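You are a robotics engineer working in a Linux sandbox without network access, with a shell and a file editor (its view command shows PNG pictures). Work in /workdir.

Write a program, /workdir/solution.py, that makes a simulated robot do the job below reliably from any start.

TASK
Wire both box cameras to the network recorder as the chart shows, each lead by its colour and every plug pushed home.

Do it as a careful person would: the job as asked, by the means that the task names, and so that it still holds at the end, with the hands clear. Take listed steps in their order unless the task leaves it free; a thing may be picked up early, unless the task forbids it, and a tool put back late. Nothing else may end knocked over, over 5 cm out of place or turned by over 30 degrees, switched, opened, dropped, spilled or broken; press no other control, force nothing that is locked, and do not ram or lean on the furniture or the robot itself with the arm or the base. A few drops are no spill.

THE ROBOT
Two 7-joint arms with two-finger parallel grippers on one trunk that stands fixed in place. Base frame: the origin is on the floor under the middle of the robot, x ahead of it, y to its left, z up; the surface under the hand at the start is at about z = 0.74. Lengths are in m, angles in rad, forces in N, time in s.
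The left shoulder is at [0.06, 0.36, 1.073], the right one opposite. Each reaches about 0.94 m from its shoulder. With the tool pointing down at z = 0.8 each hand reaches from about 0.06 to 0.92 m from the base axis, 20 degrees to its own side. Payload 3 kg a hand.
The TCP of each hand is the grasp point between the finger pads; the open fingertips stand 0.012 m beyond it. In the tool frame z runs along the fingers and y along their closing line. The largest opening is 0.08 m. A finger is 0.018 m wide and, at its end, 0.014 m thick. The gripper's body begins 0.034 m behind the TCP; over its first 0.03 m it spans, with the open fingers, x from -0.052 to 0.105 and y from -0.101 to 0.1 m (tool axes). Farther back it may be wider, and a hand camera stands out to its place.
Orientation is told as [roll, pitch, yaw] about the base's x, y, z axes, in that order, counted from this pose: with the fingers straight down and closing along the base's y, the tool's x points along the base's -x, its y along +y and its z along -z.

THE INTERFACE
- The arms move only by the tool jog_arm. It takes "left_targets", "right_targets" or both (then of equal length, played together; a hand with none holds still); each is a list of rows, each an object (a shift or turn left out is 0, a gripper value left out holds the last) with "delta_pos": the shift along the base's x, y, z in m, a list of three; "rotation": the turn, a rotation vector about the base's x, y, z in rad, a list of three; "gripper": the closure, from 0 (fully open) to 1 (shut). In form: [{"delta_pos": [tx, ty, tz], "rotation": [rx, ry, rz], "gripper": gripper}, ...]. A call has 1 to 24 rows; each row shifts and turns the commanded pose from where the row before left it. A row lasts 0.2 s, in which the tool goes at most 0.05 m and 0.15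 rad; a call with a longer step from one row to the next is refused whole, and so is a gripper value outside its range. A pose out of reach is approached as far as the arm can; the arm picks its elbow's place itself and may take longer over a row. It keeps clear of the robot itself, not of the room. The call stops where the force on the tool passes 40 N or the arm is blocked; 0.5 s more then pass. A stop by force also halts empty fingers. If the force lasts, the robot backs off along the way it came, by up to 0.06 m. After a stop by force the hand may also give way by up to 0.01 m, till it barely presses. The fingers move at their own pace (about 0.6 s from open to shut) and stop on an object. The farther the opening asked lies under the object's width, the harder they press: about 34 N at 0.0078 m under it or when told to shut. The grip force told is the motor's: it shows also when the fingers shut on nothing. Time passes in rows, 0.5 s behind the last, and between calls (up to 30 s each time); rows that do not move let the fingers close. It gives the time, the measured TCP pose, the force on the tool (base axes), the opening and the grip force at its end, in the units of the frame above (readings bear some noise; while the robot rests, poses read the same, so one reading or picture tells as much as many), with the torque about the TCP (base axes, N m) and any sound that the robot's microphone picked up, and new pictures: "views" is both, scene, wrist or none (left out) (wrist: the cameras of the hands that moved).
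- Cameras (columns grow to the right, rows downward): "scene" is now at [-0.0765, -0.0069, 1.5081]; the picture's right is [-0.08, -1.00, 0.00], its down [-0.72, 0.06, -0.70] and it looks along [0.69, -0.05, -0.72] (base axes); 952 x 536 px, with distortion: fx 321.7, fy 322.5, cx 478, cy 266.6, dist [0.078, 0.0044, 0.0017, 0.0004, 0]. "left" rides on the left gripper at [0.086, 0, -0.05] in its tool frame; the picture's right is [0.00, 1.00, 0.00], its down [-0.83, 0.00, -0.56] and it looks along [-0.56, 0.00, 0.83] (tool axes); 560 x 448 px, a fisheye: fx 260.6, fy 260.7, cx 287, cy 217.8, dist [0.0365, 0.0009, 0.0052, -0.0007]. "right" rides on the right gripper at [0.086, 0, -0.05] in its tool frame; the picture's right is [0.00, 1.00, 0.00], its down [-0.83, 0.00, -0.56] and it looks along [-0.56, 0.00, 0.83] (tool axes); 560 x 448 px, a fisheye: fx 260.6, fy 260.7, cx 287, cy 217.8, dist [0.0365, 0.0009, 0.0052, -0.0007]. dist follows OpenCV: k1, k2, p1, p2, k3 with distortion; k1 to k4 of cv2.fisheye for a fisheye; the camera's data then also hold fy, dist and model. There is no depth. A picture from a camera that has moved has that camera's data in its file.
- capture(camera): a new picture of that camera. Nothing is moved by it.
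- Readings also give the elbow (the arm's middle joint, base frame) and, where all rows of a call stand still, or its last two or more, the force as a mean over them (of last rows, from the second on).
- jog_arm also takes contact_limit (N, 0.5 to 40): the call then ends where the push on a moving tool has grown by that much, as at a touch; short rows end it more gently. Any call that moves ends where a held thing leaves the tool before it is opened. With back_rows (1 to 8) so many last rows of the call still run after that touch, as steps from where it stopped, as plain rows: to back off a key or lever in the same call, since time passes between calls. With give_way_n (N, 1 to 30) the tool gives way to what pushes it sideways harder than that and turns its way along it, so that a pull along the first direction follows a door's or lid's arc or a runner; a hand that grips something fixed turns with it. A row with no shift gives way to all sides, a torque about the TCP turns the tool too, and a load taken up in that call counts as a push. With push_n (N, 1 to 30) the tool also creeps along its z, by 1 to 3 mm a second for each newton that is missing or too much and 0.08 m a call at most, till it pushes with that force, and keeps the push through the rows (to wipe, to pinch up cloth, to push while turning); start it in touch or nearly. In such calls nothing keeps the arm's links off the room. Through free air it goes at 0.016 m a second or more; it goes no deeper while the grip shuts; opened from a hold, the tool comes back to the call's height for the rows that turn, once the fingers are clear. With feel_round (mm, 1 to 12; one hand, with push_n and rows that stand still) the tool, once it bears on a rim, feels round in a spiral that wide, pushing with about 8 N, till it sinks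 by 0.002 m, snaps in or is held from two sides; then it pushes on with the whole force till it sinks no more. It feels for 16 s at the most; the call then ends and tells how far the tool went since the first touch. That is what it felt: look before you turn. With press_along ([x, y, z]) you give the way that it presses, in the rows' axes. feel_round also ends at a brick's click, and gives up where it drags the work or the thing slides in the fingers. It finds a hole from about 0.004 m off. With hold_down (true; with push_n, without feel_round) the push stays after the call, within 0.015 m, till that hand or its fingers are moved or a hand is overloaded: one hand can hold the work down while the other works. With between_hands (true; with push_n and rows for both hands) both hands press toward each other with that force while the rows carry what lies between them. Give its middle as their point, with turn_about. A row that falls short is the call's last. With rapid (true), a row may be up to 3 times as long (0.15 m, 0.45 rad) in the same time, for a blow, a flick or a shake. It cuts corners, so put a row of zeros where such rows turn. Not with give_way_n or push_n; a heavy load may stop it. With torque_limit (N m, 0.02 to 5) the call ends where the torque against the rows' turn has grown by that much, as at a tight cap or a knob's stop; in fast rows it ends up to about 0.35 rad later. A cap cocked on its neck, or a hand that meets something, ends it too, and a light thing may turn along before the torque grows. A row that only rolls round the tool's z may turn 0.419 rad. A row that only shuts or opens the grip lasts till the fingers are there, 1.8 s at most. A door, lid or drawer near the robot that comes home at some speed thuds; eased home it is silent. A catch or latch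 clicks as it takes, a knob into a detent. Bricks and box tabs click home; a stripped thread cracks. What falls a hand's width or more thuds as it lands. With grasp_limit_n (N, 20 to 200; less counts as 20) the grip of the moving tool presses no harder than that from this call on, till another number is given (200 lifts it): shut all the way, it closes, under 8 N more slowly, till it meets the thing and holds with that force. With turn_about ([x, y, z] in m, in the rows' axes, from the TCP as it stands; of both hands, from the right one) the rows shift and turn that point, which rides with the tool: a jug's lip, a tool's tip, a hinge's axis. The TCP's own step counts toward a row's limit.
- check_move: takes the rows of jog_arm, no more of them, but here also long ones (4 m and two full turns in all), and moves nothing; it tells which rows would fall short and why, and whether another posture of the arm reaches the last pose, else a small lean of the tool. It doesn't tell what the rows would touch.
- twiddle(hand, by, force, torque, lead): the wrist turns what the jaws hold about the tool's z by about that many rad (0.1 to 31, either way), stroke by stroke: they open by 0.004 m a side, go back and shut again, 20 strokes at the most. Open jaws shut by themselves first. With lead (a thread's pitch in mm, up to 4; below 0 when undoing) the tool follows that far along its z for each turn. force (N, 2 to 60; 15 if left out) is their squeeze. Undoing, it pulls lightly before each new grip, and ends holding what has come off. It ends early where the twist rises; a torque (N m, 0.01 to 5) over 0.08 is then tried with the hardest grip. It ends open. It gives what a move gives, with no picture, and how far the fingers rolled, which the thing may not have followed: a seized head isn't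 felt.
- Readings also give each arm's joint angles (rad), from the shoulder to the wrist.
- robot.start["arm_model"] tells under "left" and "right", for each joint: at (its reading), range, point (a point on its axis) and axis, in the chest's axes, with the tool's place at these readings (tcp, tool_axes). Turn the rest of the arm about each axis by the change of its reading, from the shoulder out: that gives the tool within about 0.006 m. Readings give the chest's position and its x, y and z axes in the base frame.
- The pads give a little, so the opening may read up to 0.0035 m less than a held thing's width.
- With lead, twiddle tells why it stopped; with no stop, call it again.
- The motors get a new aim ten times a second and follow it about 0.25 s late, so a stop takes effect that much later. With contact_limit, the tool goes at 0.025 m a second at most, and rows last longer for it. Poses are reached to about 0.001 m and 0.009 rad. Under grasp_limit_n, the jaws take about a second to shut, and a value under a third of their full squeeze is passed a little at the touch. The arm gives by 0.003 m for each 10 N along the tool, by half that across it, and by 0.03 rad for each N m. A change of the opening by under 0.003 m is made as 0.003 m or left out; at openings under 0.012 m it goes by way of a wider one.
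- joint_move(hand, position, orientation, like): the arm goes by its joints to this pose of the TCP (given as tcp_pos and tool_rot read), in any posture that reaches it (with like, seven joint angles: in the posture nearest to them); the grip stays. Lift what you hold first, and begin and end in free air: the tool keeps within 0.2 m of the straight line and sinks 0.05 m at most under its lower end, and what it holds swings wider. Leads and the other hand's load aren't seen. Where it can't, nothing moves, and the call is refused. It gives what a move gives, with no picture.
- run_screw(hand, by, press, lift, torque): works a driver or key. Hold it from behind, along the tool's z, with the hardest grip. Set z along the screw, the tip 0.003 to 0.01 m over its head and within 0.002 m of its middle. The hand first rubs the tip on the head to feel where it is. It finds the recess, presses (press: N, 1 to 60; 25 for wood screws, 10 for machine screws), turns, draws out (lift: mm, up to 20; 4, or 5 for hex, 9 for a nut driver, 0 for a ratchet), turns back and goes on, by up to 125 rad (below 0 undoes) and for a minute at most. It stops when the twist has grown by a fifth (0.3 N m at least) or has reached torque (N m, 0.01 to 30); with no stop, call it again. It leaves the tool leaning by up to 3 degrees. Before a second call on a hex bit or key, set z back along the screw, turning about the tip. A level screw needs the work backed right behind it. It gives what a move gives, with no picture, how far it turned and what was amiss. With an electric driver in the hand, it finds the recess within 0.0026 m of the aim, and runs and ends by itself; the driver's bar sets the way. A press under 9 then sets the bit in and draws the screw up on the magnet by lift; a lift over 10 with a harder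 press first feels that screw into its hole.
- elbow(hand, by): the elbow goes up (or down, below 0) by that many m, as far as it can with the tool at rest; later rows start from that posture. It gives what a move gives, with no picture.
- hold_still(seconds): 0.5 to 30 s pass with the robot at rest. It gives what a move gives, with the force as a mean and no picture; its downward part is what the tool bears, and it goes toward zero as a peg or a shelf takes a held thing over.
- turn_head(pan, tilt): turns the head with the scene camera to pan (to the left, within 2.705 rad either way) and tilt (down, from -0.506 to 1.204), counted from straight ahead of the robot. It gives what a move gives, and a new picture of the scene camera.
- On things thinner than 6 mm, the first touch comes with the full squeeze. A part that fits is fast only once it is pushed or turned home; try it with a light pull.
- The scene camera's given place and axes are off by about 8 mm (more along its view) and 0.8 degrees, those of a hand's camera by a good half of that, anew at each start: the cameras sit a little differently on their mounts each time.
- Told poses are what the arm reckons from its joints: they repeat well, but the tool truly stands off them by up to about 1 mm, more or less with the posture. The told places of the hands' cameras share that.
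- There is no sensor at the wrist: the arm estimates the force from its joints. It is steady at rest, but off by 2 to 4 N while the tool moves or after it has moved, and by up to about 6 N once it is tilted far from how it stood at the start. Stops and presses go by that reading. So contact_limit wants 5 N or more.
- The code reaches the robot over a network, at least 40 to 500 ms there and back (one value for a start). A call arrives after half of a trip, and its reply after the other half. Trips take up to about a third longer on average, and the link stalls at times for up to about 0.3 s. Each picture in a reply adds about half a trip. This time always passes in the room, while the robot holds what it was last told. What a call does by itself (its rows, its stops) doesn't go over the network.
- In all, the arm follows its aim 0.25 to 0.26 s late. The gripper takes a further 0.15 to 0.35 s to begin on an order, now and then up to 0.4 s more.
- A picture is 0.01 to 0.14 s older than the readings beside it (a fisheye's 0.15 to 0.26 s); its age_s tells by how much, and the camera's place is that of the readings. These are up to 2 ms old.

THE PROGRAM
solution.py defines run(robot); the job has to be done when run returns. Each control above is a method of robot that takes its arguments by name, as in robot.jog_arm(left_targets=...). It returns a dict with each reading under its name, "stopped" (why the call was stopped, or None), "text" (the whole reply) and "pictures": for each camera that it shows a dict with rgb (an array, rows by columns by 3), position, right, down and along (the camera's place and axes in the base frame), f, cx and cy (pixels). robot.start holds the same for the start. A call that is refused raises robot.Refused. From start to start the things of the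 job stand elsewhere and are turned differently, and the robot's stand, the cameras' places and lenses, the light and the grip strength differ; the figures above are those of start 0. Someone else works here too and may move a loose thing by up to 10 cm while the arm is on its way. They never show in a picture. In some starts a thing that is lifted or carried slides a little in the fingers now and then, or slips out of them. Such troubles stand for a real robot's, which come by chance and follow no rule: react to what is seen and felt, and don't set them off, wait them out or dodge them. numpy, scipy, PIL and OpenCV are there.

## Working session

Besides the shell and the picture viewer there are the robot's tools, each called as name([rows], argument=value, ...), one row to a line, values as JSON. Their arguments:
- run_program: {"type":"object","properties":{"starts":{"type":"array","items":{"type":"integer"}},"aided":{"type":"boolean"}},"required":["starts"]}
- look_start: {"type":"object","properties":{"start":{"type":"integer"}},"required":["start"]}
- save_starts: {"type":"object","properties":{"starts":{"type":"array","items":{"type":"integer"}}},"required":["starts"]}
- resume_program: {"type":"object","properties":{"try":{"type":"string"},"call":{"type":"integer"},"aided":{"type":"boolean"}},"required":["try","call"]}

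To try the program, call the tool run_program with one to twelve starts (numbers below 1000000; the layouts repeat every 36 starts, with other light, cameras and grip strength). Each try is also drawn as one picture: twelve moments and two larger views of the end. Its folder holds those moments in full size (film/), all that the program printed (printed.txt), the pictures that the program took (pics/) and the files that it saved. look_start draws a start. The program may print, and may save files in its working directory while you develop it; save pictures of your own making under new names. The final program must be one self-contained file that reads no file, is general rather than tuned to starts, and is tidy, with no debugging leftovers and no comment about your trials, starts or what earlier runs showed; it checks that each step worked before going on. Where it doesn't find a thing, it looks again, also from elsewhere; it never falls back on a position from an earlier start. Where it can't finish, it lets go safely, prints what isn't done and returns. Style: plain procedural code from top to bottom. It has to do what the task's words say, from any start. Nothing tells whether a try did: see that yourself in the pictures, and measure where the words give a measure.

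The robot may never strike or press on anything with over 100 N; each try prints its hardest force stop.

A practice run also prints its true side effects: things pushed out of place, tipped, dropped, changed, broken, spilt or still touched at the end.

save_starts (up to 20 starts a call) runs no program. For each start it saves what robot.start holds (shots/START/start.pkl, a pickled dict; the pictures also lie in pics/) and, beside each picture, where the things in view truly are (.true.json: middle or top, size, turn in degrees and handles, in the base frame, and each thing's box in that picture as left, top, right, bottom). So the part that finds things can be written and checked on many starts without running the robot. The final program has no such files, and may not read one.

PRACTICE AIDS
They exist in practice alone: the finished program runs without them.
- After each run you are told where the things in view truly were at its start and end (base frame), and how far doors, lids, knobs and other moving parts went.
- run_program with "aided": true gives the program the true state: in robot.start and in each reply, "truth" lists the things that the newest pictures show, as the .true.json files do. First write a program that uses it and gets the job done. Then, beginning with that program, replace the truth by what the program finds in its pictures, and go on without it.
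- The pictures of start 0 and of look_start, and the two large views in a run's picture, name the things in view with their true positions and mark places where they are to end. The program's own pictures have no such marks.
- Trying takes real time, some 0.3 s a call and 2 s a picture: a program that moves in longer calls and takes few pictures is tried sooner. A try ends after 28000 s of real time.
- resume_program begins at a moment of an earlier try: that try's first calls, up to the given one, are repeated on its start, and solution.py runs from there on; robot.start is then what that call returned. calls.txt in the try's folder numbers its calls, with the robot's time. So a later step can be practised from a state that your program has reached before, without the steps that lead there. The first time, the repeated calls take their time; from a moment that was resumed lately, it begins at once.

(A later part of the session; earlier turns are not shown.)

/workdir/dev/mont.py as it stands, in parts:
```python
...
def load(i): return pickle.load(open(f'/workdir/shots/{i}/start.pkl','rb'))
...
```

View /workdir/dev/m0.png

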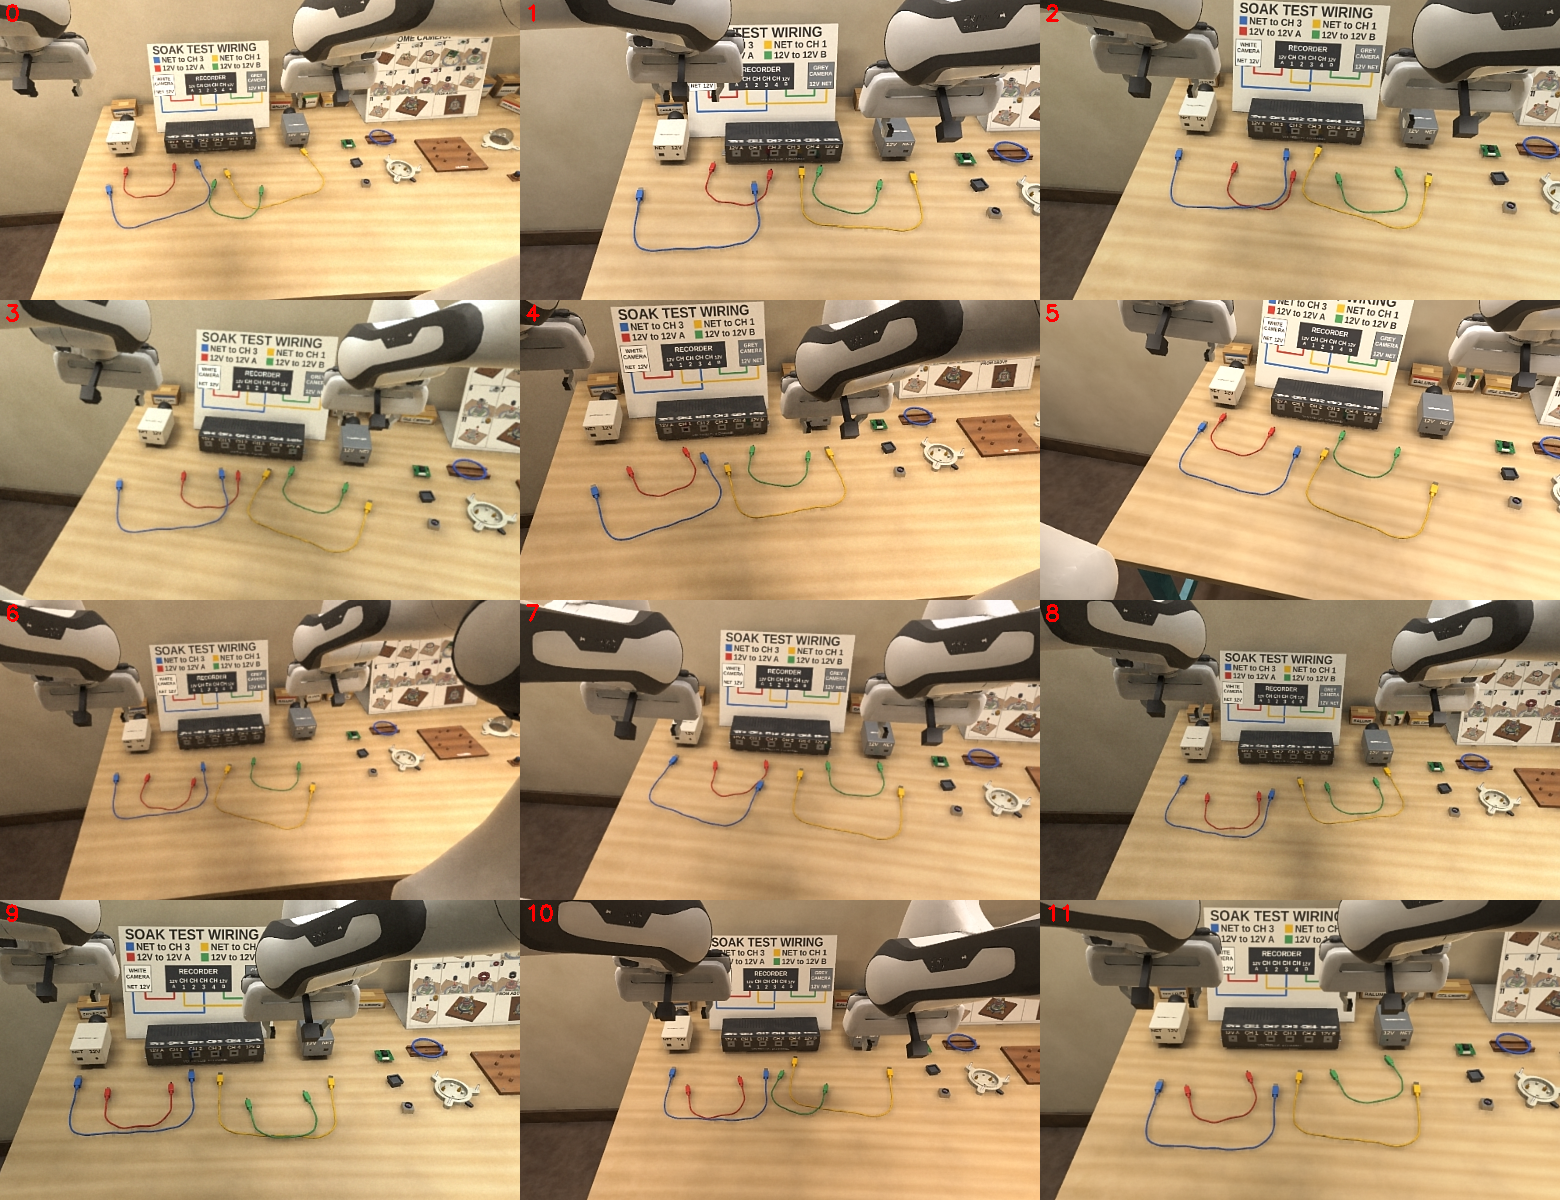

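View /workdir/dev/m1.png

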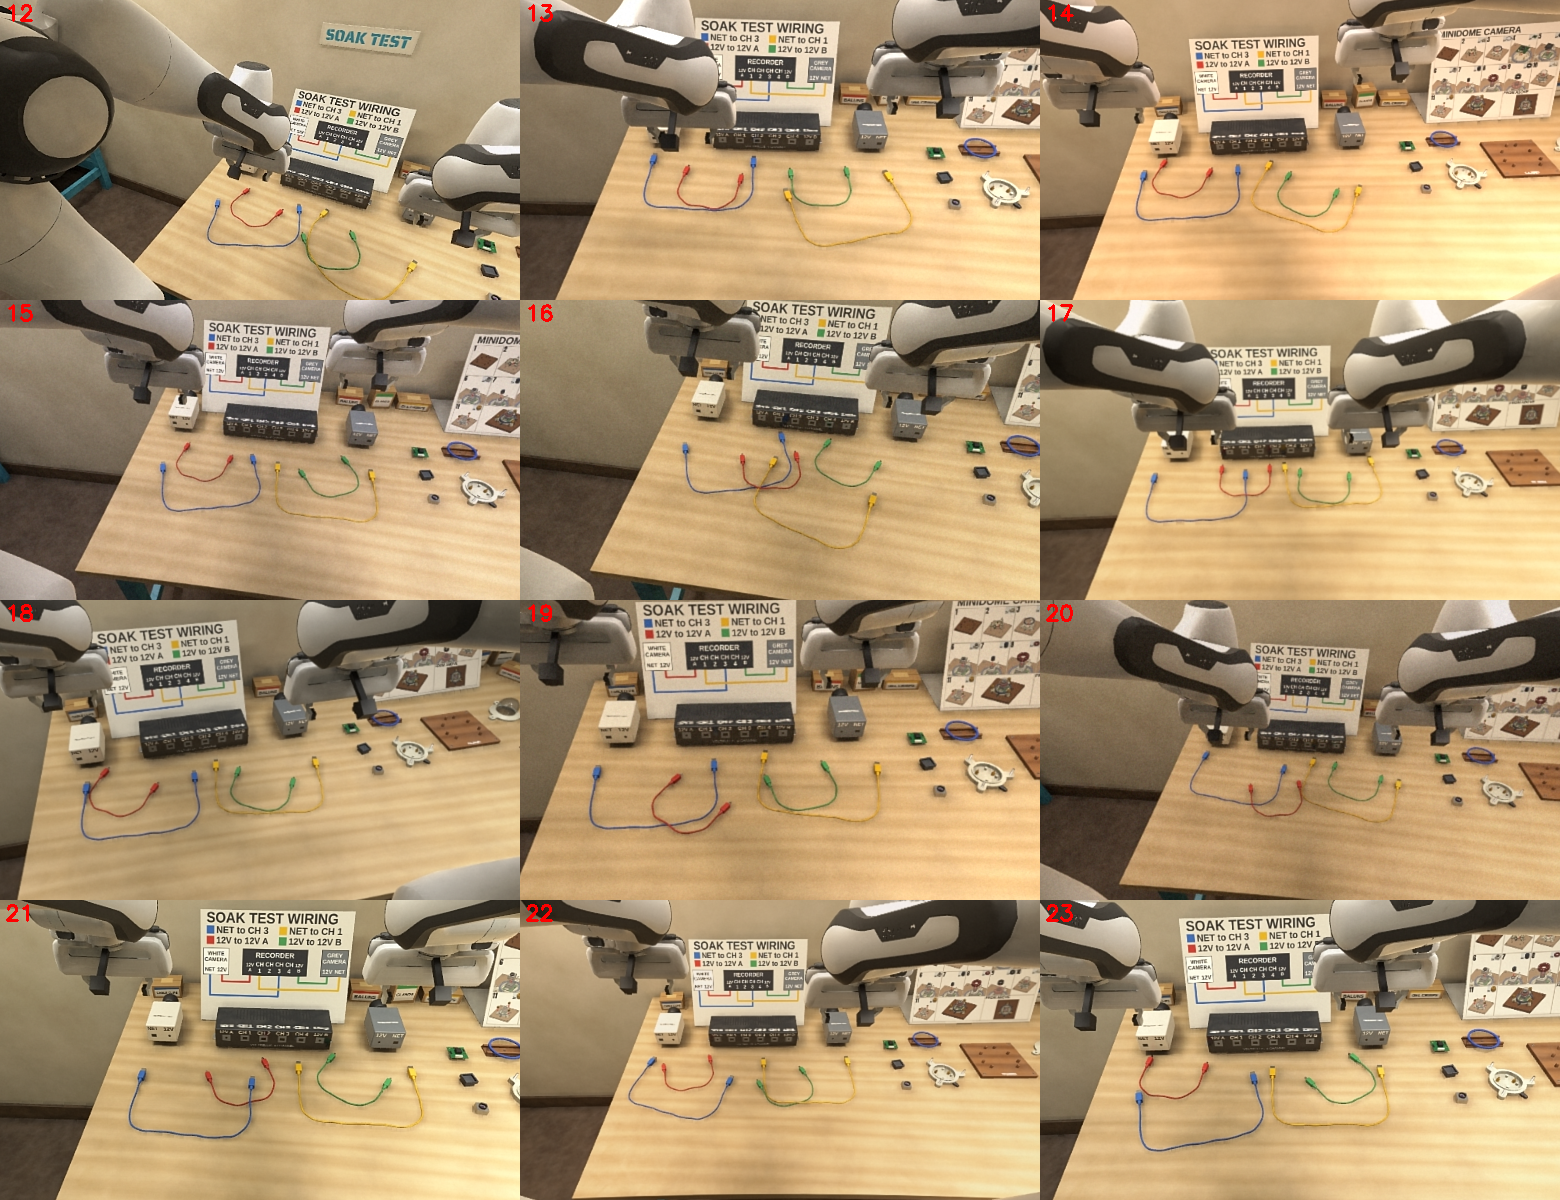

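View /workdir/dev/m2.png

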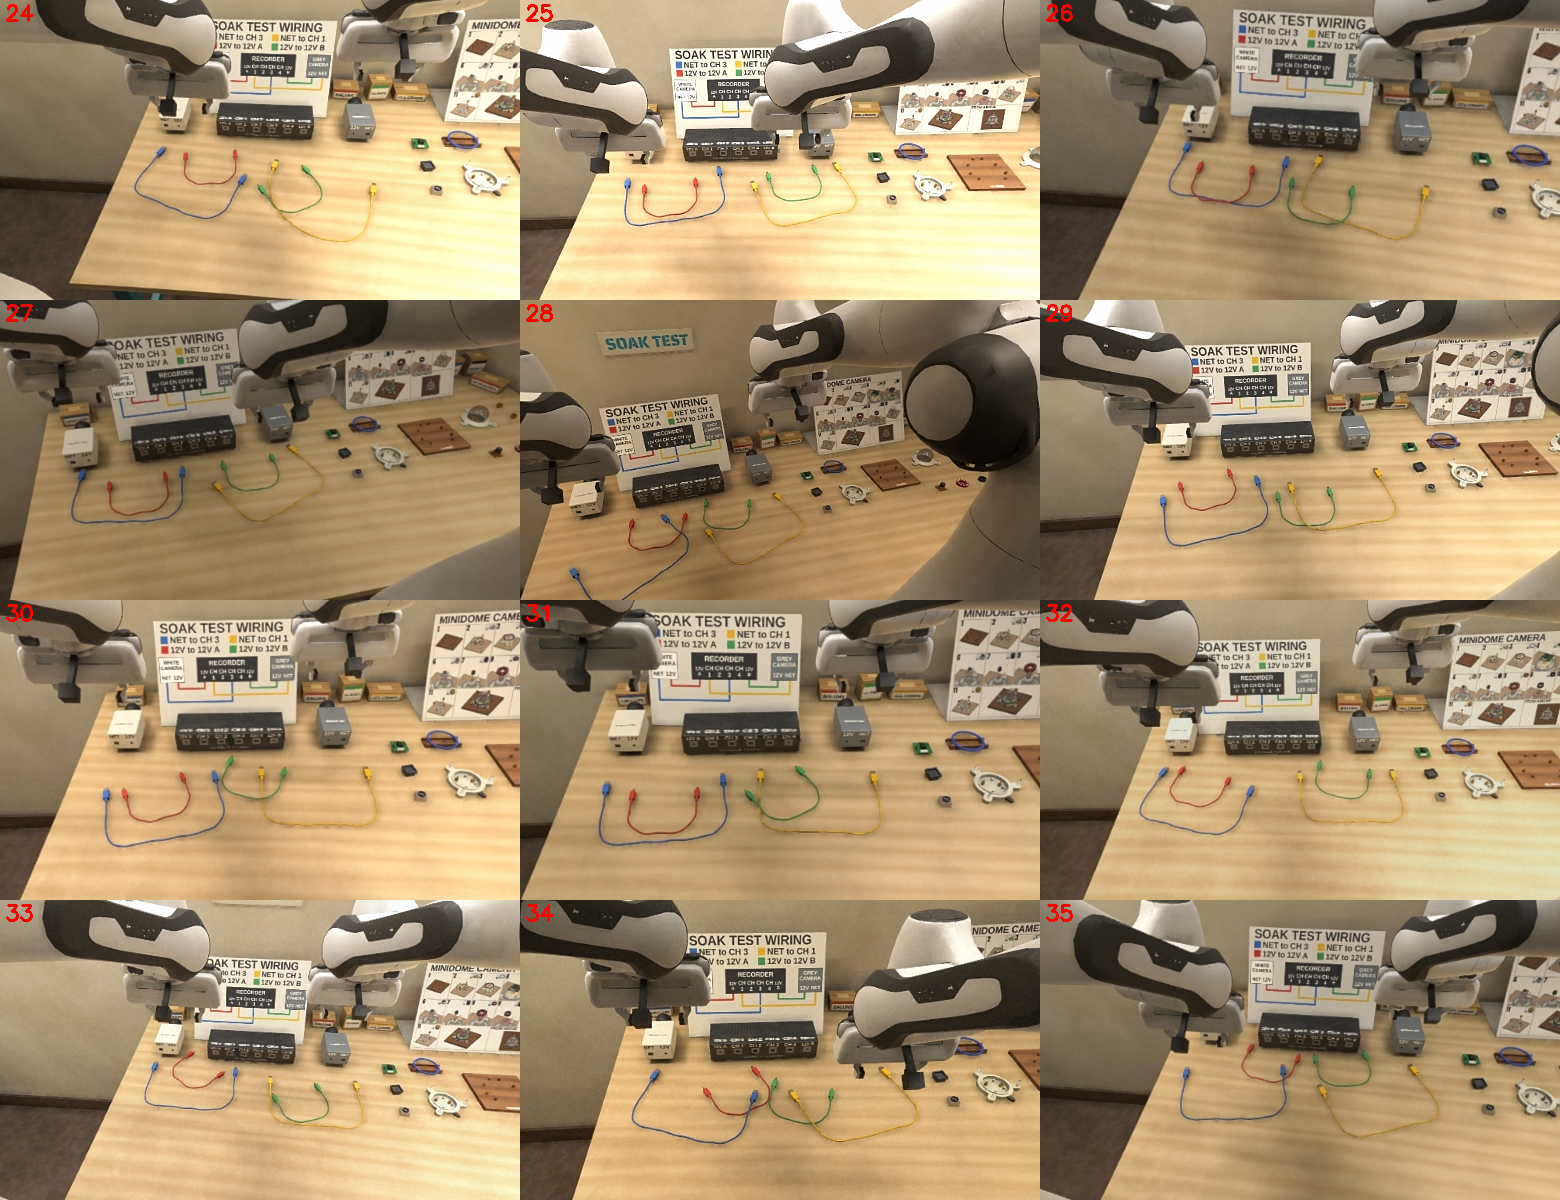

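```bash
cd /workdir; python3 - <<'E'
import json,pickle
for i in range(36):
    d=pickle.load(open(f'shots/{i}/start.pkl','rb'))
    t=json.load(open(f'shots/{i}/pics/000_scene.true.json'))['things']
    s=' '.join('%s(%.2f,%.2f,%.3f|%d,%d)'%(x['name'][0],*x['centre'],x['yaw']+90,x['tilt']) for x in t if 'plug' in x['name'])
    print(i,s)
for i in range(0,36,3):
    d=pickle.load(open(f'shots/{i}/start.pkl','rb'))
    print(i,d['left_tcp_pos'],d['right_tcp_pos'],d['chest position'],d['head pan, tilt'],[(p['rgb'].shape,p['f']) for p in d['pictures'].values()])
E
```

```text
0 b(0.63,0.33,0.746|19,90) b(0.72,0.06,0.746|19,90) r(0.70,0.29,0.746|2,90) r(0.71,0.14,0.746|3,90) y(0.75,-0.31,0.746|18,90) y(0.67,-0.04,0.746|16,90) g(0.58,-0.14,0.747|-13,87) g(0.62,0.01,0.746|-14,90)
1 b(0.67,0.28,0.746|3,90) b(0.68,-0.01,0.747|3,89) r(0.76,0.10,0.746|-12,90) r(0.73,-0.05,0.746|-12,90) y(0.71,-0.42,0.746|-5,90) y(0.74,-0.14,0.746|-5,90) g(0.69,-0.33,0.746|-21,90) g(0.74,-0.18,0.746|-21,90)
2 b(0.69,0.34,0.746|5,90) b(0.72,0.06,0.746|1,90) r(0.66,0.18,0.746|-5,90) r(0.64,0.03,0.746|-6,90) y(0.66,-0.30,0.746|-16,90) y(0.74,-0.03,0.746|-16,90) g(0.68,-0.23,0.746|13,90) g(0.64,-0.08,0.746|13,90)
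3 b(0.61,0.46,0.746|18,90) b(0.69,0.18,0.746|16,90) r(0.67,0.29,0.746|8,90) r(0.69,0.13,0.746|8,90) y(0.62,-0.22,0.746|-17,90) y(0.71,0.05,0.746|-17,90) g(0.69,-0.16,0.746|-16,90) g(0.73,-0.01,0.746|-16,90)
4 b(0.60,0.31,0.746|18,90) b(0.69,0.04,0.746|18,90) r(0.66,0.23,0.746|22,90) r(0.72,0.09,0.746|23,90) y(0.68,-0.30,0.746|7,90) y(0.65,-0.02,0.746|7,90) g(0.67,-0.24,0.746|-15,90) g(0.71,-0.09,0.746|-15,90)
5 b(0.68,0.40,0.746|-8,90) b(0.64,0.11,0.746|-8,90) r(0.73,0.35,0.746|-10,90) r(0.70,0.20,0.746|-10,90) y(0.59,-0.24,0.746|-12,90) y(0.65,0.04,0.746|-12,90) g(0.70,-0.15,0.746|-12,90) g(0.73,0.00,0.746|-12,90)
6 b(0.67,0.32,0.746|4,90) b(0.68,0.04,0.746|4,90) r(0.65,0.22,0.746|-14,90) r(0.62,0.07,0.746|-14,90) y(0.55,-0.31,0.746|-24,90) y(0.66,-0.05,0.746|-24,90) g(0.65,-0.29,0.746|-16,90) g(0.69,-0.14,0.746|-16,90)
7 b(0.71,0.33,0.746|-17,90) b(0.63,0.06,0.746|-17,90) r(0.70,0.20,0.746|7,90) r(0.72,0.05,0.746|7,90) y(0.64,-0.34,0.746|-9,90) y(0.69,-0.06,0.746|-9,90) g(0.74,-0.29,0.746|4,90) g(0.73,-0.14,0.746|4,90)
8 b(0.69,0.33,0.746|-11,90) b(0.64,0.05,0.746|-11,90) r(0.62,0.24,0.746|4,90) r(0.63,0.09,0.746|4,90) y(0.75,-0.32,0.746|12,90) y(0.69,-0.04,0.746|12,90) g(0.70,-0.27,0.746|10,90) g(0.68,-0.12,0.746|10,90)
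9 b(0.72,0.34,0.746|1,90) b(0.73,0.05,0.746|1,90) r(0.68,0.26,0.746|3,90) r(0.69,0.10,0.746|3,90) y(0.69,-0.31,0.746|-10,90) y(0.71,-0.02,0.746|-3,90) g(0.64,-0.24,0.746|11,90) g(0.62,-0.09,0.746|8,90)
10 b(0.69,0.26,0.746|-3,90) b(0.67,-0.02,0.746|-3,90) r(0.61,0.21,0.746|12,90) r(0.65,0.06,0.746|12,90) y(0.67,-0.39,0.746|-11,90) y(0.73,-0.11,0.746|-11,90) g(0.61,-0.19,0.747|-18,88) g(0.67,-0.07,0.746|-25,90)
11 b(0.63,0.30,0.746|-2,90) b(0.62,0.02,0.746|-2,90) r(0.62,0.23,0.746|19,90) r(0.67,0.09,0.746|19,90) y(0.63,-0.32,0.746|-8,90) y(0.67,-0.04,0.746|-8,90) g(0.73,-0.27,0.746|21,90) g(0.68,-0.13,0.746|21,90)
12 b(0.59,0.43,0.746|20,90) b(0.68,0.16,0.746|20,90) r(0.69,0.36,0.746|-18,90) r(0.64,0.22,0.746|-18,90) y(0.60,-0.19,0.746|-19,90) y(0.70,0.08,0.746|-20,90) g(0.64,-0.02,0.746|29,90) g(0.57,0.11,0.746|29,90)
13 b(0.72,0.33,0.746|0,90) b(0.72,0.04,0.746|0,90) r(0.68,0.23,0.746|-11,90) r(0.66,0.08,0.746|-9,90) y(0.68,-0.32,0.746|16,90) y(0.60,-0.05,0.746|16,90) g(0.69,-0.21,0.746|5,90) g(0.68,-0.06,0.746|5,90)
14 b(0.69,0.36,0.746|2,90) b(0.70,0.08,0.746|1,90) r(0.75,0.32,0.746|-19,90) r(0.70,0.17,0.746|-19,90) y(0.59,-0.27,0.746|-25,90) y(0.72,-0.02,0.746|-25,90) g(0.59,-0.21,0.746|-30,90) g(0.67,-0.07,0.746|-30,90)
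15 b(0.60,0.33,0.746|15,90) b(0.68,0.05,0.746|15,90) r(0.70,0.28,0.746|-14,90) r(0.67,0.13,0.746|-14,90) y(0.66,-0.31,0.746|1,90) y(0.65,-0.03,0.746|1,90) g(0.71,-0.24,0.746|30,90) g(0.64,-0.10,0.746|30,90)
16 b(0.65,0.34,0.746|19,90) b(0.74,0.07,0.746|19,90) r(0.63,0.17,0.746|14,90) r(0.67,0.02,0.746|16,90) y(0.54,-0.19,0.746|-15,90) y(0.63,0.08,0.747|-13,89) g(0.67,-0.20,0.746|-26,90) g(0.73,-0.07,0.746|-26,90)
17 b(0.70,0.37,0.746|1,90) b(0.70,0.09,0.746|1,90) r(0.73,0.16,0.746|-1,90) r(0.73,0.01,0.746|-1,90) y(0.75,-0.33,0.746|4,90) y(0.73,-0.04,0.746|4,90) g(0.68,-0.24,0.746|-9,90) g(0.70,-0.09,0.746|-9,90)
18 b(0.69,0.22,0.746|-4,90) b(0.68,-0.07,0.746|-4,90) r(0.74,0.17,0.746|-34,90) r(0.66,0.04,0.746|-34,90) y(0.66,-0.41,0.746|-10,90) y(0.71,-0.13,0.746|-10,90) g(0.60,-0.32,0.746|-28,90) g(0.67,-0.19,0.746|-29,90)
19 b(0.69,0.35,0.746|3,90) b(0.70,0.07,0.746|3,90) r(0.66,0.16,0.746|-39,90) r(0.56,0.04,0.746|-38,90) y(0.67,-0.34,0.746|-11,90) y(0.72,-0.06,0.746|-11,90) g(0.68,-0.21,0.746|16,90) g(0.64,-0.07,0.746|16,90)
20 b(0.73,0.34,0.746|-9,90) b(0.68,0.06,0.746|-9,90) r(0.58,0.16,0.747|12,87) r(0.62,0.01,0.746|10,90) y(0.64,-0.31,0.746|-16,90) y(0.72,-0.04,0.746|-15,90) g(0.66,-0.26,0.746|-19,90) g(0.71,-0.11,0.746|-19,90)
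21 b(0.66,0.29,0.746|-2,90) b(0.64,0.01,0.747|-3,87) r(0.66,0.12,0.746|21,90) r(0.72,-0.02,0.746|21,90) y(0.70,-0.39,0.746|-1,90) y(0.70,-0.11,0.746|-1,90) g(0.66,-0.32,0.746|-34,90) g(0.75,-0.20,0.746|-34,90)
22 b(0.70,0.36,0.746|-19,90) b(0.61,0.09,0.746|-19,90) r(0.67,0.31,0.746|16,90) r(0.72,0.16,0.746|16,90) y(0.70,-0.31,0.746|1,90) y(0.69,-0.02,0.746|2,90) g(0.66,-0.15,0.746|24,90) g(0.60,-0.01,0.746|23,90)
23 b(0.62,0.32,0.746|14,90) b(0.67,0.04,0.746|11,90) r(0.75,0.32,0.746|-11,90) r(0.72,0.17,0.746|-11,90) y(0.69,-0.29,0.746|-1,90) y(0.69,-0.01,0.746|-1,90) g(0.74,-0.23,0.746|35,90) g(0.66,-0.11,0.746|35,90)
24 b(0.69,0.33,0.746|-20,90) b(0.59,0.07,0.746|-21,90) r(0.67,0.25,0.746|7,90) r(0.69,0.10,0.746|7,90) y(0.58,-0.30,0.746|-15,90) y(0.66,-0.03,0.746|-15,90) g(0.64,-0.12,0.746|34,90) g(0.55,0.01,0.746|34,90)
25 b(0.68,0.38,0.746|9,90) b(0.73,0.10,0.746|9,90) r(0.65,0.32,0.746|9,90) r(0.68,0.17,0.746|9,90) y(0.73,-0.29,0.746|16,90) y(0.66,-0.01,0.746|16,90) g(0.73,-0.21,0.746|11,90) g(0.70,-0.06,0.746|11,90)
26 b(0.75,0.34,0.746|-4,90) b(0.71,0.05,0.746|-8,90) r(0.67,0.28,0.746|-7,90) r(0.67,0.14,0.746|1,90) y(0.64,-0.31,0.746|-18,90) y(0.73,-0.04,0.746|-18,90) g(0.62,-0.12,0.746|-5,90) g(0.64,0.03,0.746|-6,90)
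27 b(0.76,0.22,0.746|-10,90) b(0.71,-0.06,0.746|-10,90) r(0.69,0.14,0.746|1,90) r(0.70,-0.01,0.746|1,90) y(0.73,-0.42,0.746|23,90) y(0.63,-0.15,0.746|22,90) g(0.71,-0.34,0.746|1,90) g(0.71,-0.19,0.746|1,90)
28 b(0.56,0.32,0.746|29,90) b(0.70,0.07,0.746|29,90) r(0.71,0.18,0.746|-6,90) r(0.69,0.01,0.747|-17,88) y(0.70,-0.32,0.746|20,90) y(0.60,-0.06,0.746|20,90) g(0.69,-0.22,0.746|-16,90) g(0.73,-0.07,0.746|-16,90)
29 b(0.60,0.28,0.746|12,90) b(0.66,0.00,0.746|12,90) r(0.65,0.24,0.746|18,90) r(0.70,0.09,0.746|18,90) y(0.66,-0.38,0.746|9,90) y(0.62,-0.10,0.746|7,90) g(0.59,-0.21,0.746|4,90) g(0.59,-0.06,0.746|5,90)
30 b(0.61,0.33,0.746|12,90) b(0.67,0.05,0.746|12,90) r(0.61,0.28,0.746|21,90) r(0.67,0.14,0.746|21,90) y(0.67,-0.36,0.746|-1,90) y(0.68,-0.07,0.746|-2,90) g(0.68,-0.14,0.746|-18,90) g(0.73,0.01,0.746|-18,90)
31 b(0.66,0.34,0.746|4,90) b(0.68,0.06,0.746|4,90) r(0.63,0.28,0.746|1,90) r(0.63,0.12,0.746|1,90) y(0.67,-0.32,0.746|-4,90) y(0.69,-0.04,0.746|-4,90) g(0.70,-0.14,0.746|32,90) g(0.62,-0.01,0.747|32,89)
32 b(0.70,0.35,0.746|-17,90) b(0.61,0.08,0.746|-17,90) r(0.70,0.29,0.746|-18,90) r(0.66,0.15,0.746|-18,90) y(0.68,-0.36,0.746|1,90) y(0.68,-0.07,0.746|1,90) g(0.69,-0.29,0.746|-15,90) g(0.72,-0.14,0.746|-15,90)
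33 b(0.72,0.35,0.746|-1,90) b(0.72,0.06,0.746|-1,90) r(0.80,0.23,0.746|-39,90) r(0.70,0.11,0.746|-39,90) y(0.69,-0.35,0.746|0,90) y(0.69,-0.06,0.746|0,90) g(0.67,-0.22,0.746|24,90) g(0.61,-0.08,0.746|24,90)
34 b(0.72,0.22,0.746|-18,90) b(0.63,-0.05,0.747|-18,88) r(0.65,0.07,0.746|29,90) r(0.73,-0.06,0.746|30,90) y(0.70,-0.43,0.746|21,90) y(0.63,-0.16,0.747|21,90) g(0.63,-0.26,0.746|-17,90) g(0.68,-0.11,0.746|-17,90)
35 b(0.64,0.36,0.746|8,90) b(0.68,0.08,0.746|8,90) r(0.77,0.19,0.746|-13,90) r(0.73,0.04,0.746|-13,90) y(0.72,-0.30,0.746|22,90) y(0.61,-0.04,0.746|22,90) g(0.77,-0.17,0.746|12,90) g(0.74,-0.01,0.746|12,90)
0 [0.6087, 0.3419, 1.0997] [0.5649, -0.262, 1.0743] [0.0001, 0.0, 1.073] [-0.079, 0.803] [((536, 952, 3), 321.7), ((448, 560, 3), 260.6), ((448, 560, 3), 260.6)]
3 [0.5686, 0.3672, 1.0636] [0.6388, -0.1555, 1.0038] [0.0001, 0.0001, 1.0729] [0.143, 0.777] [((536, 952, 3), 383.1), ((448, 560, 3), 260.6), ((448, 560, 3), 260.6)]
6 [0.5423, 0.235, 1.0711] [0.6253, -0.3102, 1.0139] [0.0001, 0.0, 1.0732] [-0.096, 0.822] [((536, 952, 3), 311.4), ((448, 560, 3), 260.6), ((448, 560, 3), 260.6)]
9 [0.647, 0.2612, 1.05] [0.542, -0.1641, 1.0282] [-0.0, 0.0, 1.0732] [-0.075, 0.771] [((536, 952, 3), 427.2), ((448, 560, 3), 260.6), ((448, 560, 3), 260.6)]
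12 [0.5042, 0.2784, 1.0048] [0.5075, -0.1692, 1.0094] [-0.0002, 0.0, 1.0729] [0.44, 0.698] [((536, 952, 3), 309.0), ((448, 560, 3), 260.6), ((448, 560, 3), 260.6)]
15 [0.5311, 0.2578, 1.0613] [0.6665, -0.2037, 1.0475] [0.0001, 0.0001, 1.0729] [0.133, 0.843] [((536, 952, 3), 328.2), ((448, 560, 3), 260.6), ((448, 560, 3), 260.6)]
18 [0.674, 0.1822, 1.0226] [0.4659, -0.3259, 1.0763] [-0.0, -0.0002, 1.073] [-0.213, 0.803] [((536, 952, 3), 385.9), ((448, 560, 3), 260.6), ((448, 560, 3), 260.6)]
21 [0.5913, 0.267, 1.052] [0.5942, -0.2842, 1.0467] [0.0, -0.0001, 1.0729] [0.051, 0.799] [((536, 952, 3), 415.7), ((448, 560, 3), 260.6), ((448, 560, 3), 260.6)]
24 [0.5036, 0.1821, 1.062] [0.58, -0.225, 1.1043] [-0.0, -0.0, 1.0731] [0.091, 0.838] [((536, 952, 3), 342.0), ((448, 560, 3), 260.6), ((448, 560, 3), 260.6)]
27 [0.6769, 0.1427, 1.0441] [0.5105, -0.2684, 1.0631] [0.0002, -0.0001, 1.073] [-0.236, 0.792] [((536, 952, 3), 366.1), ((448, 560, 3), 260.6), ((448, 560, 3), 260.6)]
30 [0.5592, 0.2545, 1.0797] [0.6518, -0.2172, 1.0657] [0.0002, -0.0, 1.0732] [-0.017, 0.792] [((536, 952, 3), 383.9), ((448, 560, 3), 260.6), ((448, 560, 3), 260.6)]
33 [0.5273, 0.1817, 1.1011] [0.6132, -0.2134, 1.0714] [-0.0, -0.0001, 1.0729] [0.079, 0.78] [((536, 952, 3), 315.0), ((448, 560, 3), 260.6), ((448, 560, 3), 260.6)]
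```

```bash
cd /workdir; cat > dev/cam.py <<'E'
import cv2, numpy as np, pickle, json, glob, os
def load(i): return pickle.load(open(f'/workdir/shots/{i}/start.pkl','rb'))
def loadpic(path):
    path=path.replace('.png','').replace('.json','')
    p=json.load(open(path+'.json'))
    for k in ('position','right','down','along','dist'): p[k]=np.array(p[k],float)
    p['rgb']=cv2.imread(path+'.png')[:,:,::-1].copy()
    return p
def axes(p): return np.array([p['right'],p['down'],p['along']],float)
def project(p,X):
    X=np.asarray(X,float); c=(X-p['position'])@axes(p).T
    k=p['dist']
    if p['model']=='fisheye':
        r=np.hypot(c[...,0],c[...,1]); t=np.arctan2(r,c[...,2]); t2=t*t
        s=t*(1+t2*(k[0]+t2*(k[1]+t2*(k[2]+t2*k[3]))))/np.maximum(r,1e-12)
        x,y=c[...,0]*s,c[...,1]*s
    else:
        a,b=c[...,0]/c[...,2],c[...,1]/c[...,2]; r2=a*a+b*b
        s=1+r2*(k[0]+r2*(k[1]+r2*k[4]))
        x=a*s+2*k[2]*a*b+k[3]*(r2+2*a*a); y=b*s+k[2]*(r2+2*b*b)+2*k[3]*a*b
    return np.stack([p['cx']+p['f']*x,p['cy']+p['fy']*y],-1)
def rays(p,uv):
    uv=np.asarray(uv,float).reshape(-1,1,2)
    K=np.array([[p['f'],0,p['cx']],[0,p['fy'],p['cy']],[0,0,1]])
    if p['model']=='fisheye': n=cv2.fisheye.undistortPoints(uv,K,np.array(p['dist'][:4]))
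    else: n=cv2.undistortPoints(uv,K,np.array(p['dist']))
    d=np.c_[n.reshape(-1,2),np.ones(len(n))]@axes(p)
    return d/np.linalg.norm(d,axis=1,keepdims=True)
def onplane(p,uv,z):
    d=rays(p,uv); return p['position']+d*((z-p['position'][2])/d[:,2])[:,None]
def tri(obs):
    A=np.zeros((3,3));b=np.zeros(3)
    for p,uv in obs:
        d=rays(p,uv)[0];M=np.eye(3)-np.outer(d,d);A+=M;b+=M@p['position']
    X=np.linalg.solve(A,b)
    return X,[np.round(project(p,X)-uv,1) for p,uv in obs]
def rectify(p,o,u,v,w,h,res):
    gu,gv=np.meshgrid((np.arange(w)-(w-1)/2)*res,(np.arange(h)-(h-1)/2)*res)
    X=np.asarray(o)+gu[...,None]*np.asarray(u,float)+gv[...,None]*np.asarray(v,float)
    m=project(p,X).astype(np.float32)
    return cv2.remap(p['rgb'],m[...,0],m[...,1],cv2.INTER_CUBIC)
def save(n,im): cv2.imwrite(f'/workdir/dev/{n}.png',np.ascontiguousarray(im[:,:,::-1]) if im.ndim==3 else im)
def zoom(im,x0,y0,x1,y1,s): return cv2.resize(im[y0:y1,x0:x1],None,fx=s,fy=s,interpolation=cv2.INTER_CUBIC)
E
cd dev; python3 - <<'E'
from cam import *
d=load(0);p=d['pictures']['scene']
print(onplane(p,[[405,244],[496,240],[350,247],[375,246],[527,238],[548,237],[397,222]],0.74))
d=load(21);p=d['pictures']['scene']
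save('a',zoom(p['rgb'],370,85,670,255,5))
E
```

```text
[[ 0.79548597  0.18425896  0.74      ]
 [ 0.79170822 -0.14044095  0.74      ]
 [ 0.79404421  0.37215295  0.74      ]
 [ 0.79283106  0.28750414  0.74      ]
 [ 0.79356748 -0.25359759  0.74      ]
 [ 0.79281958 -0.33018245  0.74      ]
 [ 0.92360101  0.22389942  0.74      ]]
```

View /workdir/dev/a.png

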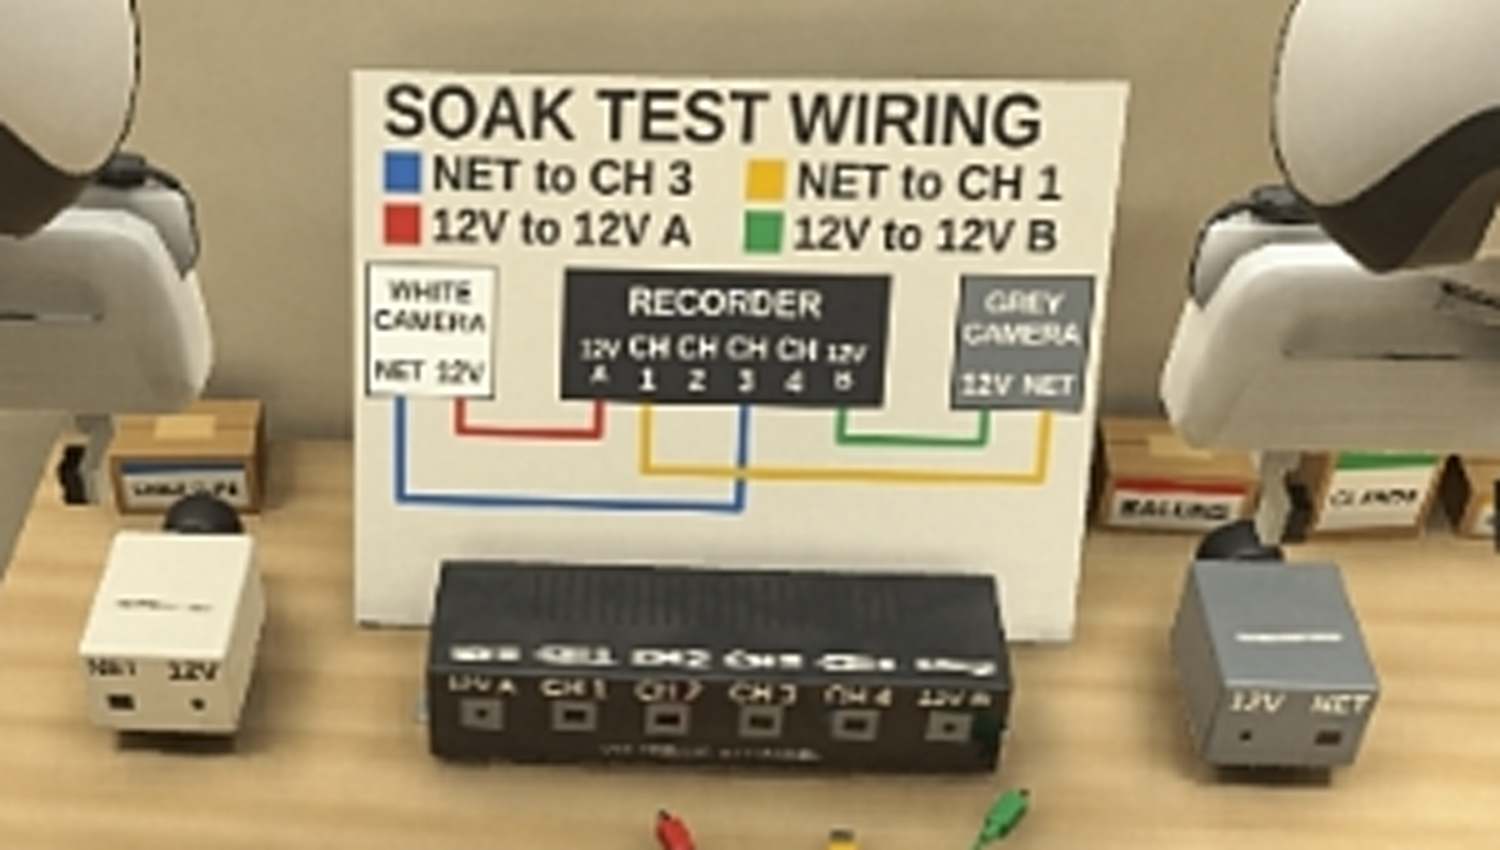

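```bash
cd /workdir; cat > dev/base.py <<'E'
import numpy as np, cv2
from scipy.spatial.transform import Rotation as Rot
R0=np.diag([-1.,1,-1])
def rot(rpy): return Rot.from_euler('xyz',rpy).as_matrix()@R0
class S: pass
def move(robot,hand,p=None,rpy=None,grip=None,step=0.04,views='none',still=0,**kw):
    st=S.st
    p0=np.array(st[hand+'_tcp_pos']);Ra=rot(st[hand+'_tool_rot'])
    d=np.zeros(3) if p is None else np.array(p)-p0
    w=np.zeros(3) if rpy is None else Rot.from_matrix(rot(rpy)@Ra.T).as_rotvec()
    n=int(max(1,np.ceil(np.linalg.norm(d)/step),np.ceil(np.linalg.norm(w)/0.13)))
    rows=[{'delta_pos':list(d/n),'rotation':list(w/n)} for i in range(n)]+[{'delta_pos':[0,0,0]} for i in range(still)]
    if grip is not None: rows[0]['gripper']=grip
    for i in range(0,len(rows),24):
        a={hand+'_targets':rows[i:i+24]}
        if i+24>=len(rows) and views!='none': a['views']=views
        r=robot.jog_arm(**a,**kw); S.st={**S.st,**r}
        if r['stopped']: print('STOP',r['stopped']);break
    print(hand,r['time'],r[hand+'_tcp_pos'],r[hand+'_tool_rot'],r[hand+'_contact_force'],r[hand+'_width'],r[hand+'_grasp_force'])
    return r
E
cat dev/base.py > solution.py; cat >> solution.py <<'E'
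def run(robot):
    S.st=robot.start
    r=move(robot,'left',[0.66,0.33,0.90],[0,0,0],views='wrist',still=2); print(r['text'])
    for p in ([0.70,0.33,0.80],[0.75,0.33,0.79],[0.75,0.28,0.79],[0.75,0.14,0.79],[0.75,0.06,0.79],[0.70,0.10,0.84]):
        move(robot,'left',p,[0,0,0],views='wrist',still=2)
    move(robot,'left',[0.702,0.291,0.80],[0,0,0],views='wrist',still=2)
    move(robot,'left',[0.702,0.291,0.765],[0,0,0],views='wrist',still=2)
    move(robot,'left',[0.702,0.291,0.80],[0,0,0])
    move(robot,'left',[0.627,0.33,0.80],[0,0,0.33],views='wrist',still=2)
    move(robot,'left',[0.627,0.33,0.765],[0,0,0.33],views='wrist',still=2)
    move(robot,'left',[0.627,0.33,0.80],[0,0,0.33])
    move(robot,'left',[0.627,0.33,0.80],[0,0,1.57],views='wrist',still=2)
    move(robot,'left',[0.627,0.33,0.765],[0,0,1.57],views='wrist',still=2)
    move(robot,'left',[0.627,0.33,0.85],[0,0,0],views='both',still=2)
    move(robot,'left',[0.6,0.36,1.0],[0,0,0])
    for p in ([0.66,-0.29,0.90],[0.70,-0.29,0.80],[0.75,-0.29,0.79],[0.75,-0.1,0.79],[0.75,-0.02,0.79],[0.75,0.10,0.79]):
        move(robot,'right',p,[0,0,0],views='wrist',still=2)
    r=move(robot,'right',[0.70,0.10,0.85],[0,0,0],views='both',still=2); print(r['text'])
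E
```

```text
(no output)
```

run_program(starts=[0], aided=true)

```text
start 0: the program ran to its end; ended at 49 s after 24 calls; force stops 0; side effects: none; picture: runs/003_start0/film.png
truly, at the start (base frame, m): blue network lead middle [0.552, 0.155, 0.742]; blue network plug middle [0.627, 0.33, 0.746], turned -71.0 degrees; blue network plug middle [0.718, 0.06, 0.746], turned -71.0 degrees; red power lead middle [0.624, 0.21, 0.743]; red power plug middle [0.702, 0.291, 0.746], turned -88.0 degrees; red power plug middle [0.709, 0.136, 0.746], turned -87.0 degrees; yellow network lead middle [0.588, -0.212, 0.742]; yellow network plug middle [0.751, -0.31, 0.746], turned -72.0 degrees; yellow network plug middle [0.667, -0.037, 0.746], turned -74.0 degrees; green power lead middle [0.525, -0.047, 0.744]; green power plug middle [0.585, -0.14, 0.747], turned -103.0 degrees; green power plug middle [0.623, 0.007, 0.746], turned -104.0 degrees; sensor block middle [0.588, -0.469, 0.75], turned -98.0 degrees; sensor cradle middle [0.678, -0.469, 0.749], turned -80.0 degrees; camera board middle [0.778, -0.474, 0.756], turned -90.0 degrees
truly, at the end (base frame, m): blue network lead middle [0.552, 0.155, 0.742]; blue network plug middle [0.627, 0.33, 0.746], turned -71.0 degrees; blue network plug middle [0.718, 0.06, 0.746], turned -71.0 degrees; red power lead middle [0.624, 0.21, 0.743]; red power plug middle [0.702, 0.291, 0.746], turned -88.0 degrees; red power plug middle [0.709, 0.136, 0.746], turned -87.0 degrees; yellow network lead middle [0.588, -0.212, 0.742]; yellow network plug middle [0.751, -0.31, 0.746], turned -72.0 degrees; yellow network plug middle [0.667, -0.037, 0.746], turned -74.0 degrees; green power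 lead middle [0.525, -0.047, 0.744]; green power plug middle [0.585, -0.14, 0.747], turned -103.0 degrees; green power plug middle [0.623, 0.007, 0.746], turned -104.0 degrees; wiring chart middle [0.998, -0.001, 0.873], turned -90.0 degrees; cable clip carton middle [1.038, 0.341, 0.762], turned -86.0 degrees
5, -0.6, 1.8] 0.0799 0.1
left 12.0 [0.7505, 0.0601, 0.7906] [-0.001, -0.007, 0.0] [1.0, 1.3, 0.4] 0.0799 0.0
left 14.0 [0.6996, 0.1007, 0.8405] [-0.001, 0.0, 0.002] [-0.1, 1.2, 2.3] 0.0799 0.1
left 16.3 [0.7024, 0.2906, 0.7993] [-0.001, 0.0, 0.0] [-0.6, 0.2, 1.6] 0.0799 0.0
left 18.0 [0.7022, 0.2911, 0.7652] [-0.001, 0.0, 0.0] [-0.8, 0.9, 0.7] 0.0799 0.1
left 19.1 [0.701, 0.2914, 0.8001] [-0.001, -0.002, 0.0] [0.3, -0.6, 1.4] 0.0799 0.0
left 21.0 [0.6272, 0.3301, 0.8004] [-0.002, 0.007, 0.331] [-0.1, 1.2, 2.2] 0.0799 0.1
left 22.6 [0.6271, 0.3294, 0.7651] [0.001, -0.003, 0.33] [1.1, 0.8, 0.8] 0.0799 0.0
left 23.7 [0.6267, 0.3302, 0.7996] [0.003, -0.005, 0.33] [0.0, 0.1, 0.9] 0.0799 0.1
left 26.9 [0.6269, 0.3306, 0.7996] [0.0, 0.009, 1.566] [0.2, 1.2, 0.7] 0.0799 0.1
left 28.5 [0.6274, 0.3297, 0.7652] [-0.002, 0.0, 1.573] [-1.9, 0.2, 1.9] 0.0799 0.0
left 32.4 [0.6273, 0.3298, 0.8497] [0.002, -0.007, -0.002] [0.8, -0.9, -0.8] 0.0799 0.0
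left 34.6 [0.6005, 0.3597, 1.0002] [-0.001, 0.003, 0.005] [1.1, 0.0, 0.4] 0.0799 0.0
right 37.0 [0.66, -0.2904, 0.8995] [0.0, 0.002, 0.002] [-0.6, -0.1, -1.8] 0.0799 0.0
right 39.1 [0.6996, -0.2904, 0.8004] [0.0, 0.002, 0.002] [1.1, 0.6, -1.5] 0.0799 0.0
right 40.8 [0.7501, -0.2898, 0.7892] [0.0, -0.005, -0.004] [0.3, 0.9, -2.9] 0.0799 0.1
right 43.2 [0.7506, -0.0996, 0.7905] [0.0, -0.005, -0.005] [0.8, 0.2, -1.5] 0.0799 0.0
right 45.0 [0.7502, -0.0198, 0.7905] [0.0, 0.004, 0.003] [-0.5, 0.4, -1.4] 0.0799 0.0
right 46.5 [0.7493, 0.0513, 0.7902] [0.0, 0.004, 0.003] [1.4, 0.4, -2.0] 0.0799 0.1
right 48.6 [0.7002, 0.1005, 0.8494] [0.0, 0.0, 0.003] [1.4, -0.2, -2.4] 0.0799 0.1
time: 48.6
left_tcp_pos: [0.6002, 0.3602, 1.0]
left_tool_rot: [-0.001, 0.003, 0.005]
left_contact_force: [0.7, 0.7, 0.1]
left_mean force: [0.68, 0.75, 0.11]
left_moment: [-0.02, -0.03, -0.03]
left_width: 0.0799
left_grasp_force: 0.1
left_joint angles: [0.04, 0.061, -0.04, 2.185, 0.005, 0.899, 0.0]
left_elbow: [0.162, 0.3589, 1.3828]
right_tcp_pos: [0.7002, 0.1005, 0.8494]
right_tool_rot: [0.0, 0.0, 0.003]
right_contact_force: [1.4, -0.2, -2.4]
right_mean force: [0.97, 0.07, -2.12]
right_moment: [-0.09, 0.15, -0.12]
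right_width: 0.0799
right_grasp_force: 0.1
right_joint angles: [0.604, 1.087, 0.037, 0.929, -0.035, 1.126, 0.634]
right_elbow: [0.32, -0.1769, 1.147]
right joints allow a turn about the tool's z of: [1.571, -4.538]
chest position: [0.0001, 0.0, 1.073]
chest axes: [[1.0, 0.0, 0.0], [0.0, 1.0, 0.0], [0.0, 0.0, 1.0]]
head pan, tilt: [-0.079, 0.803]
```

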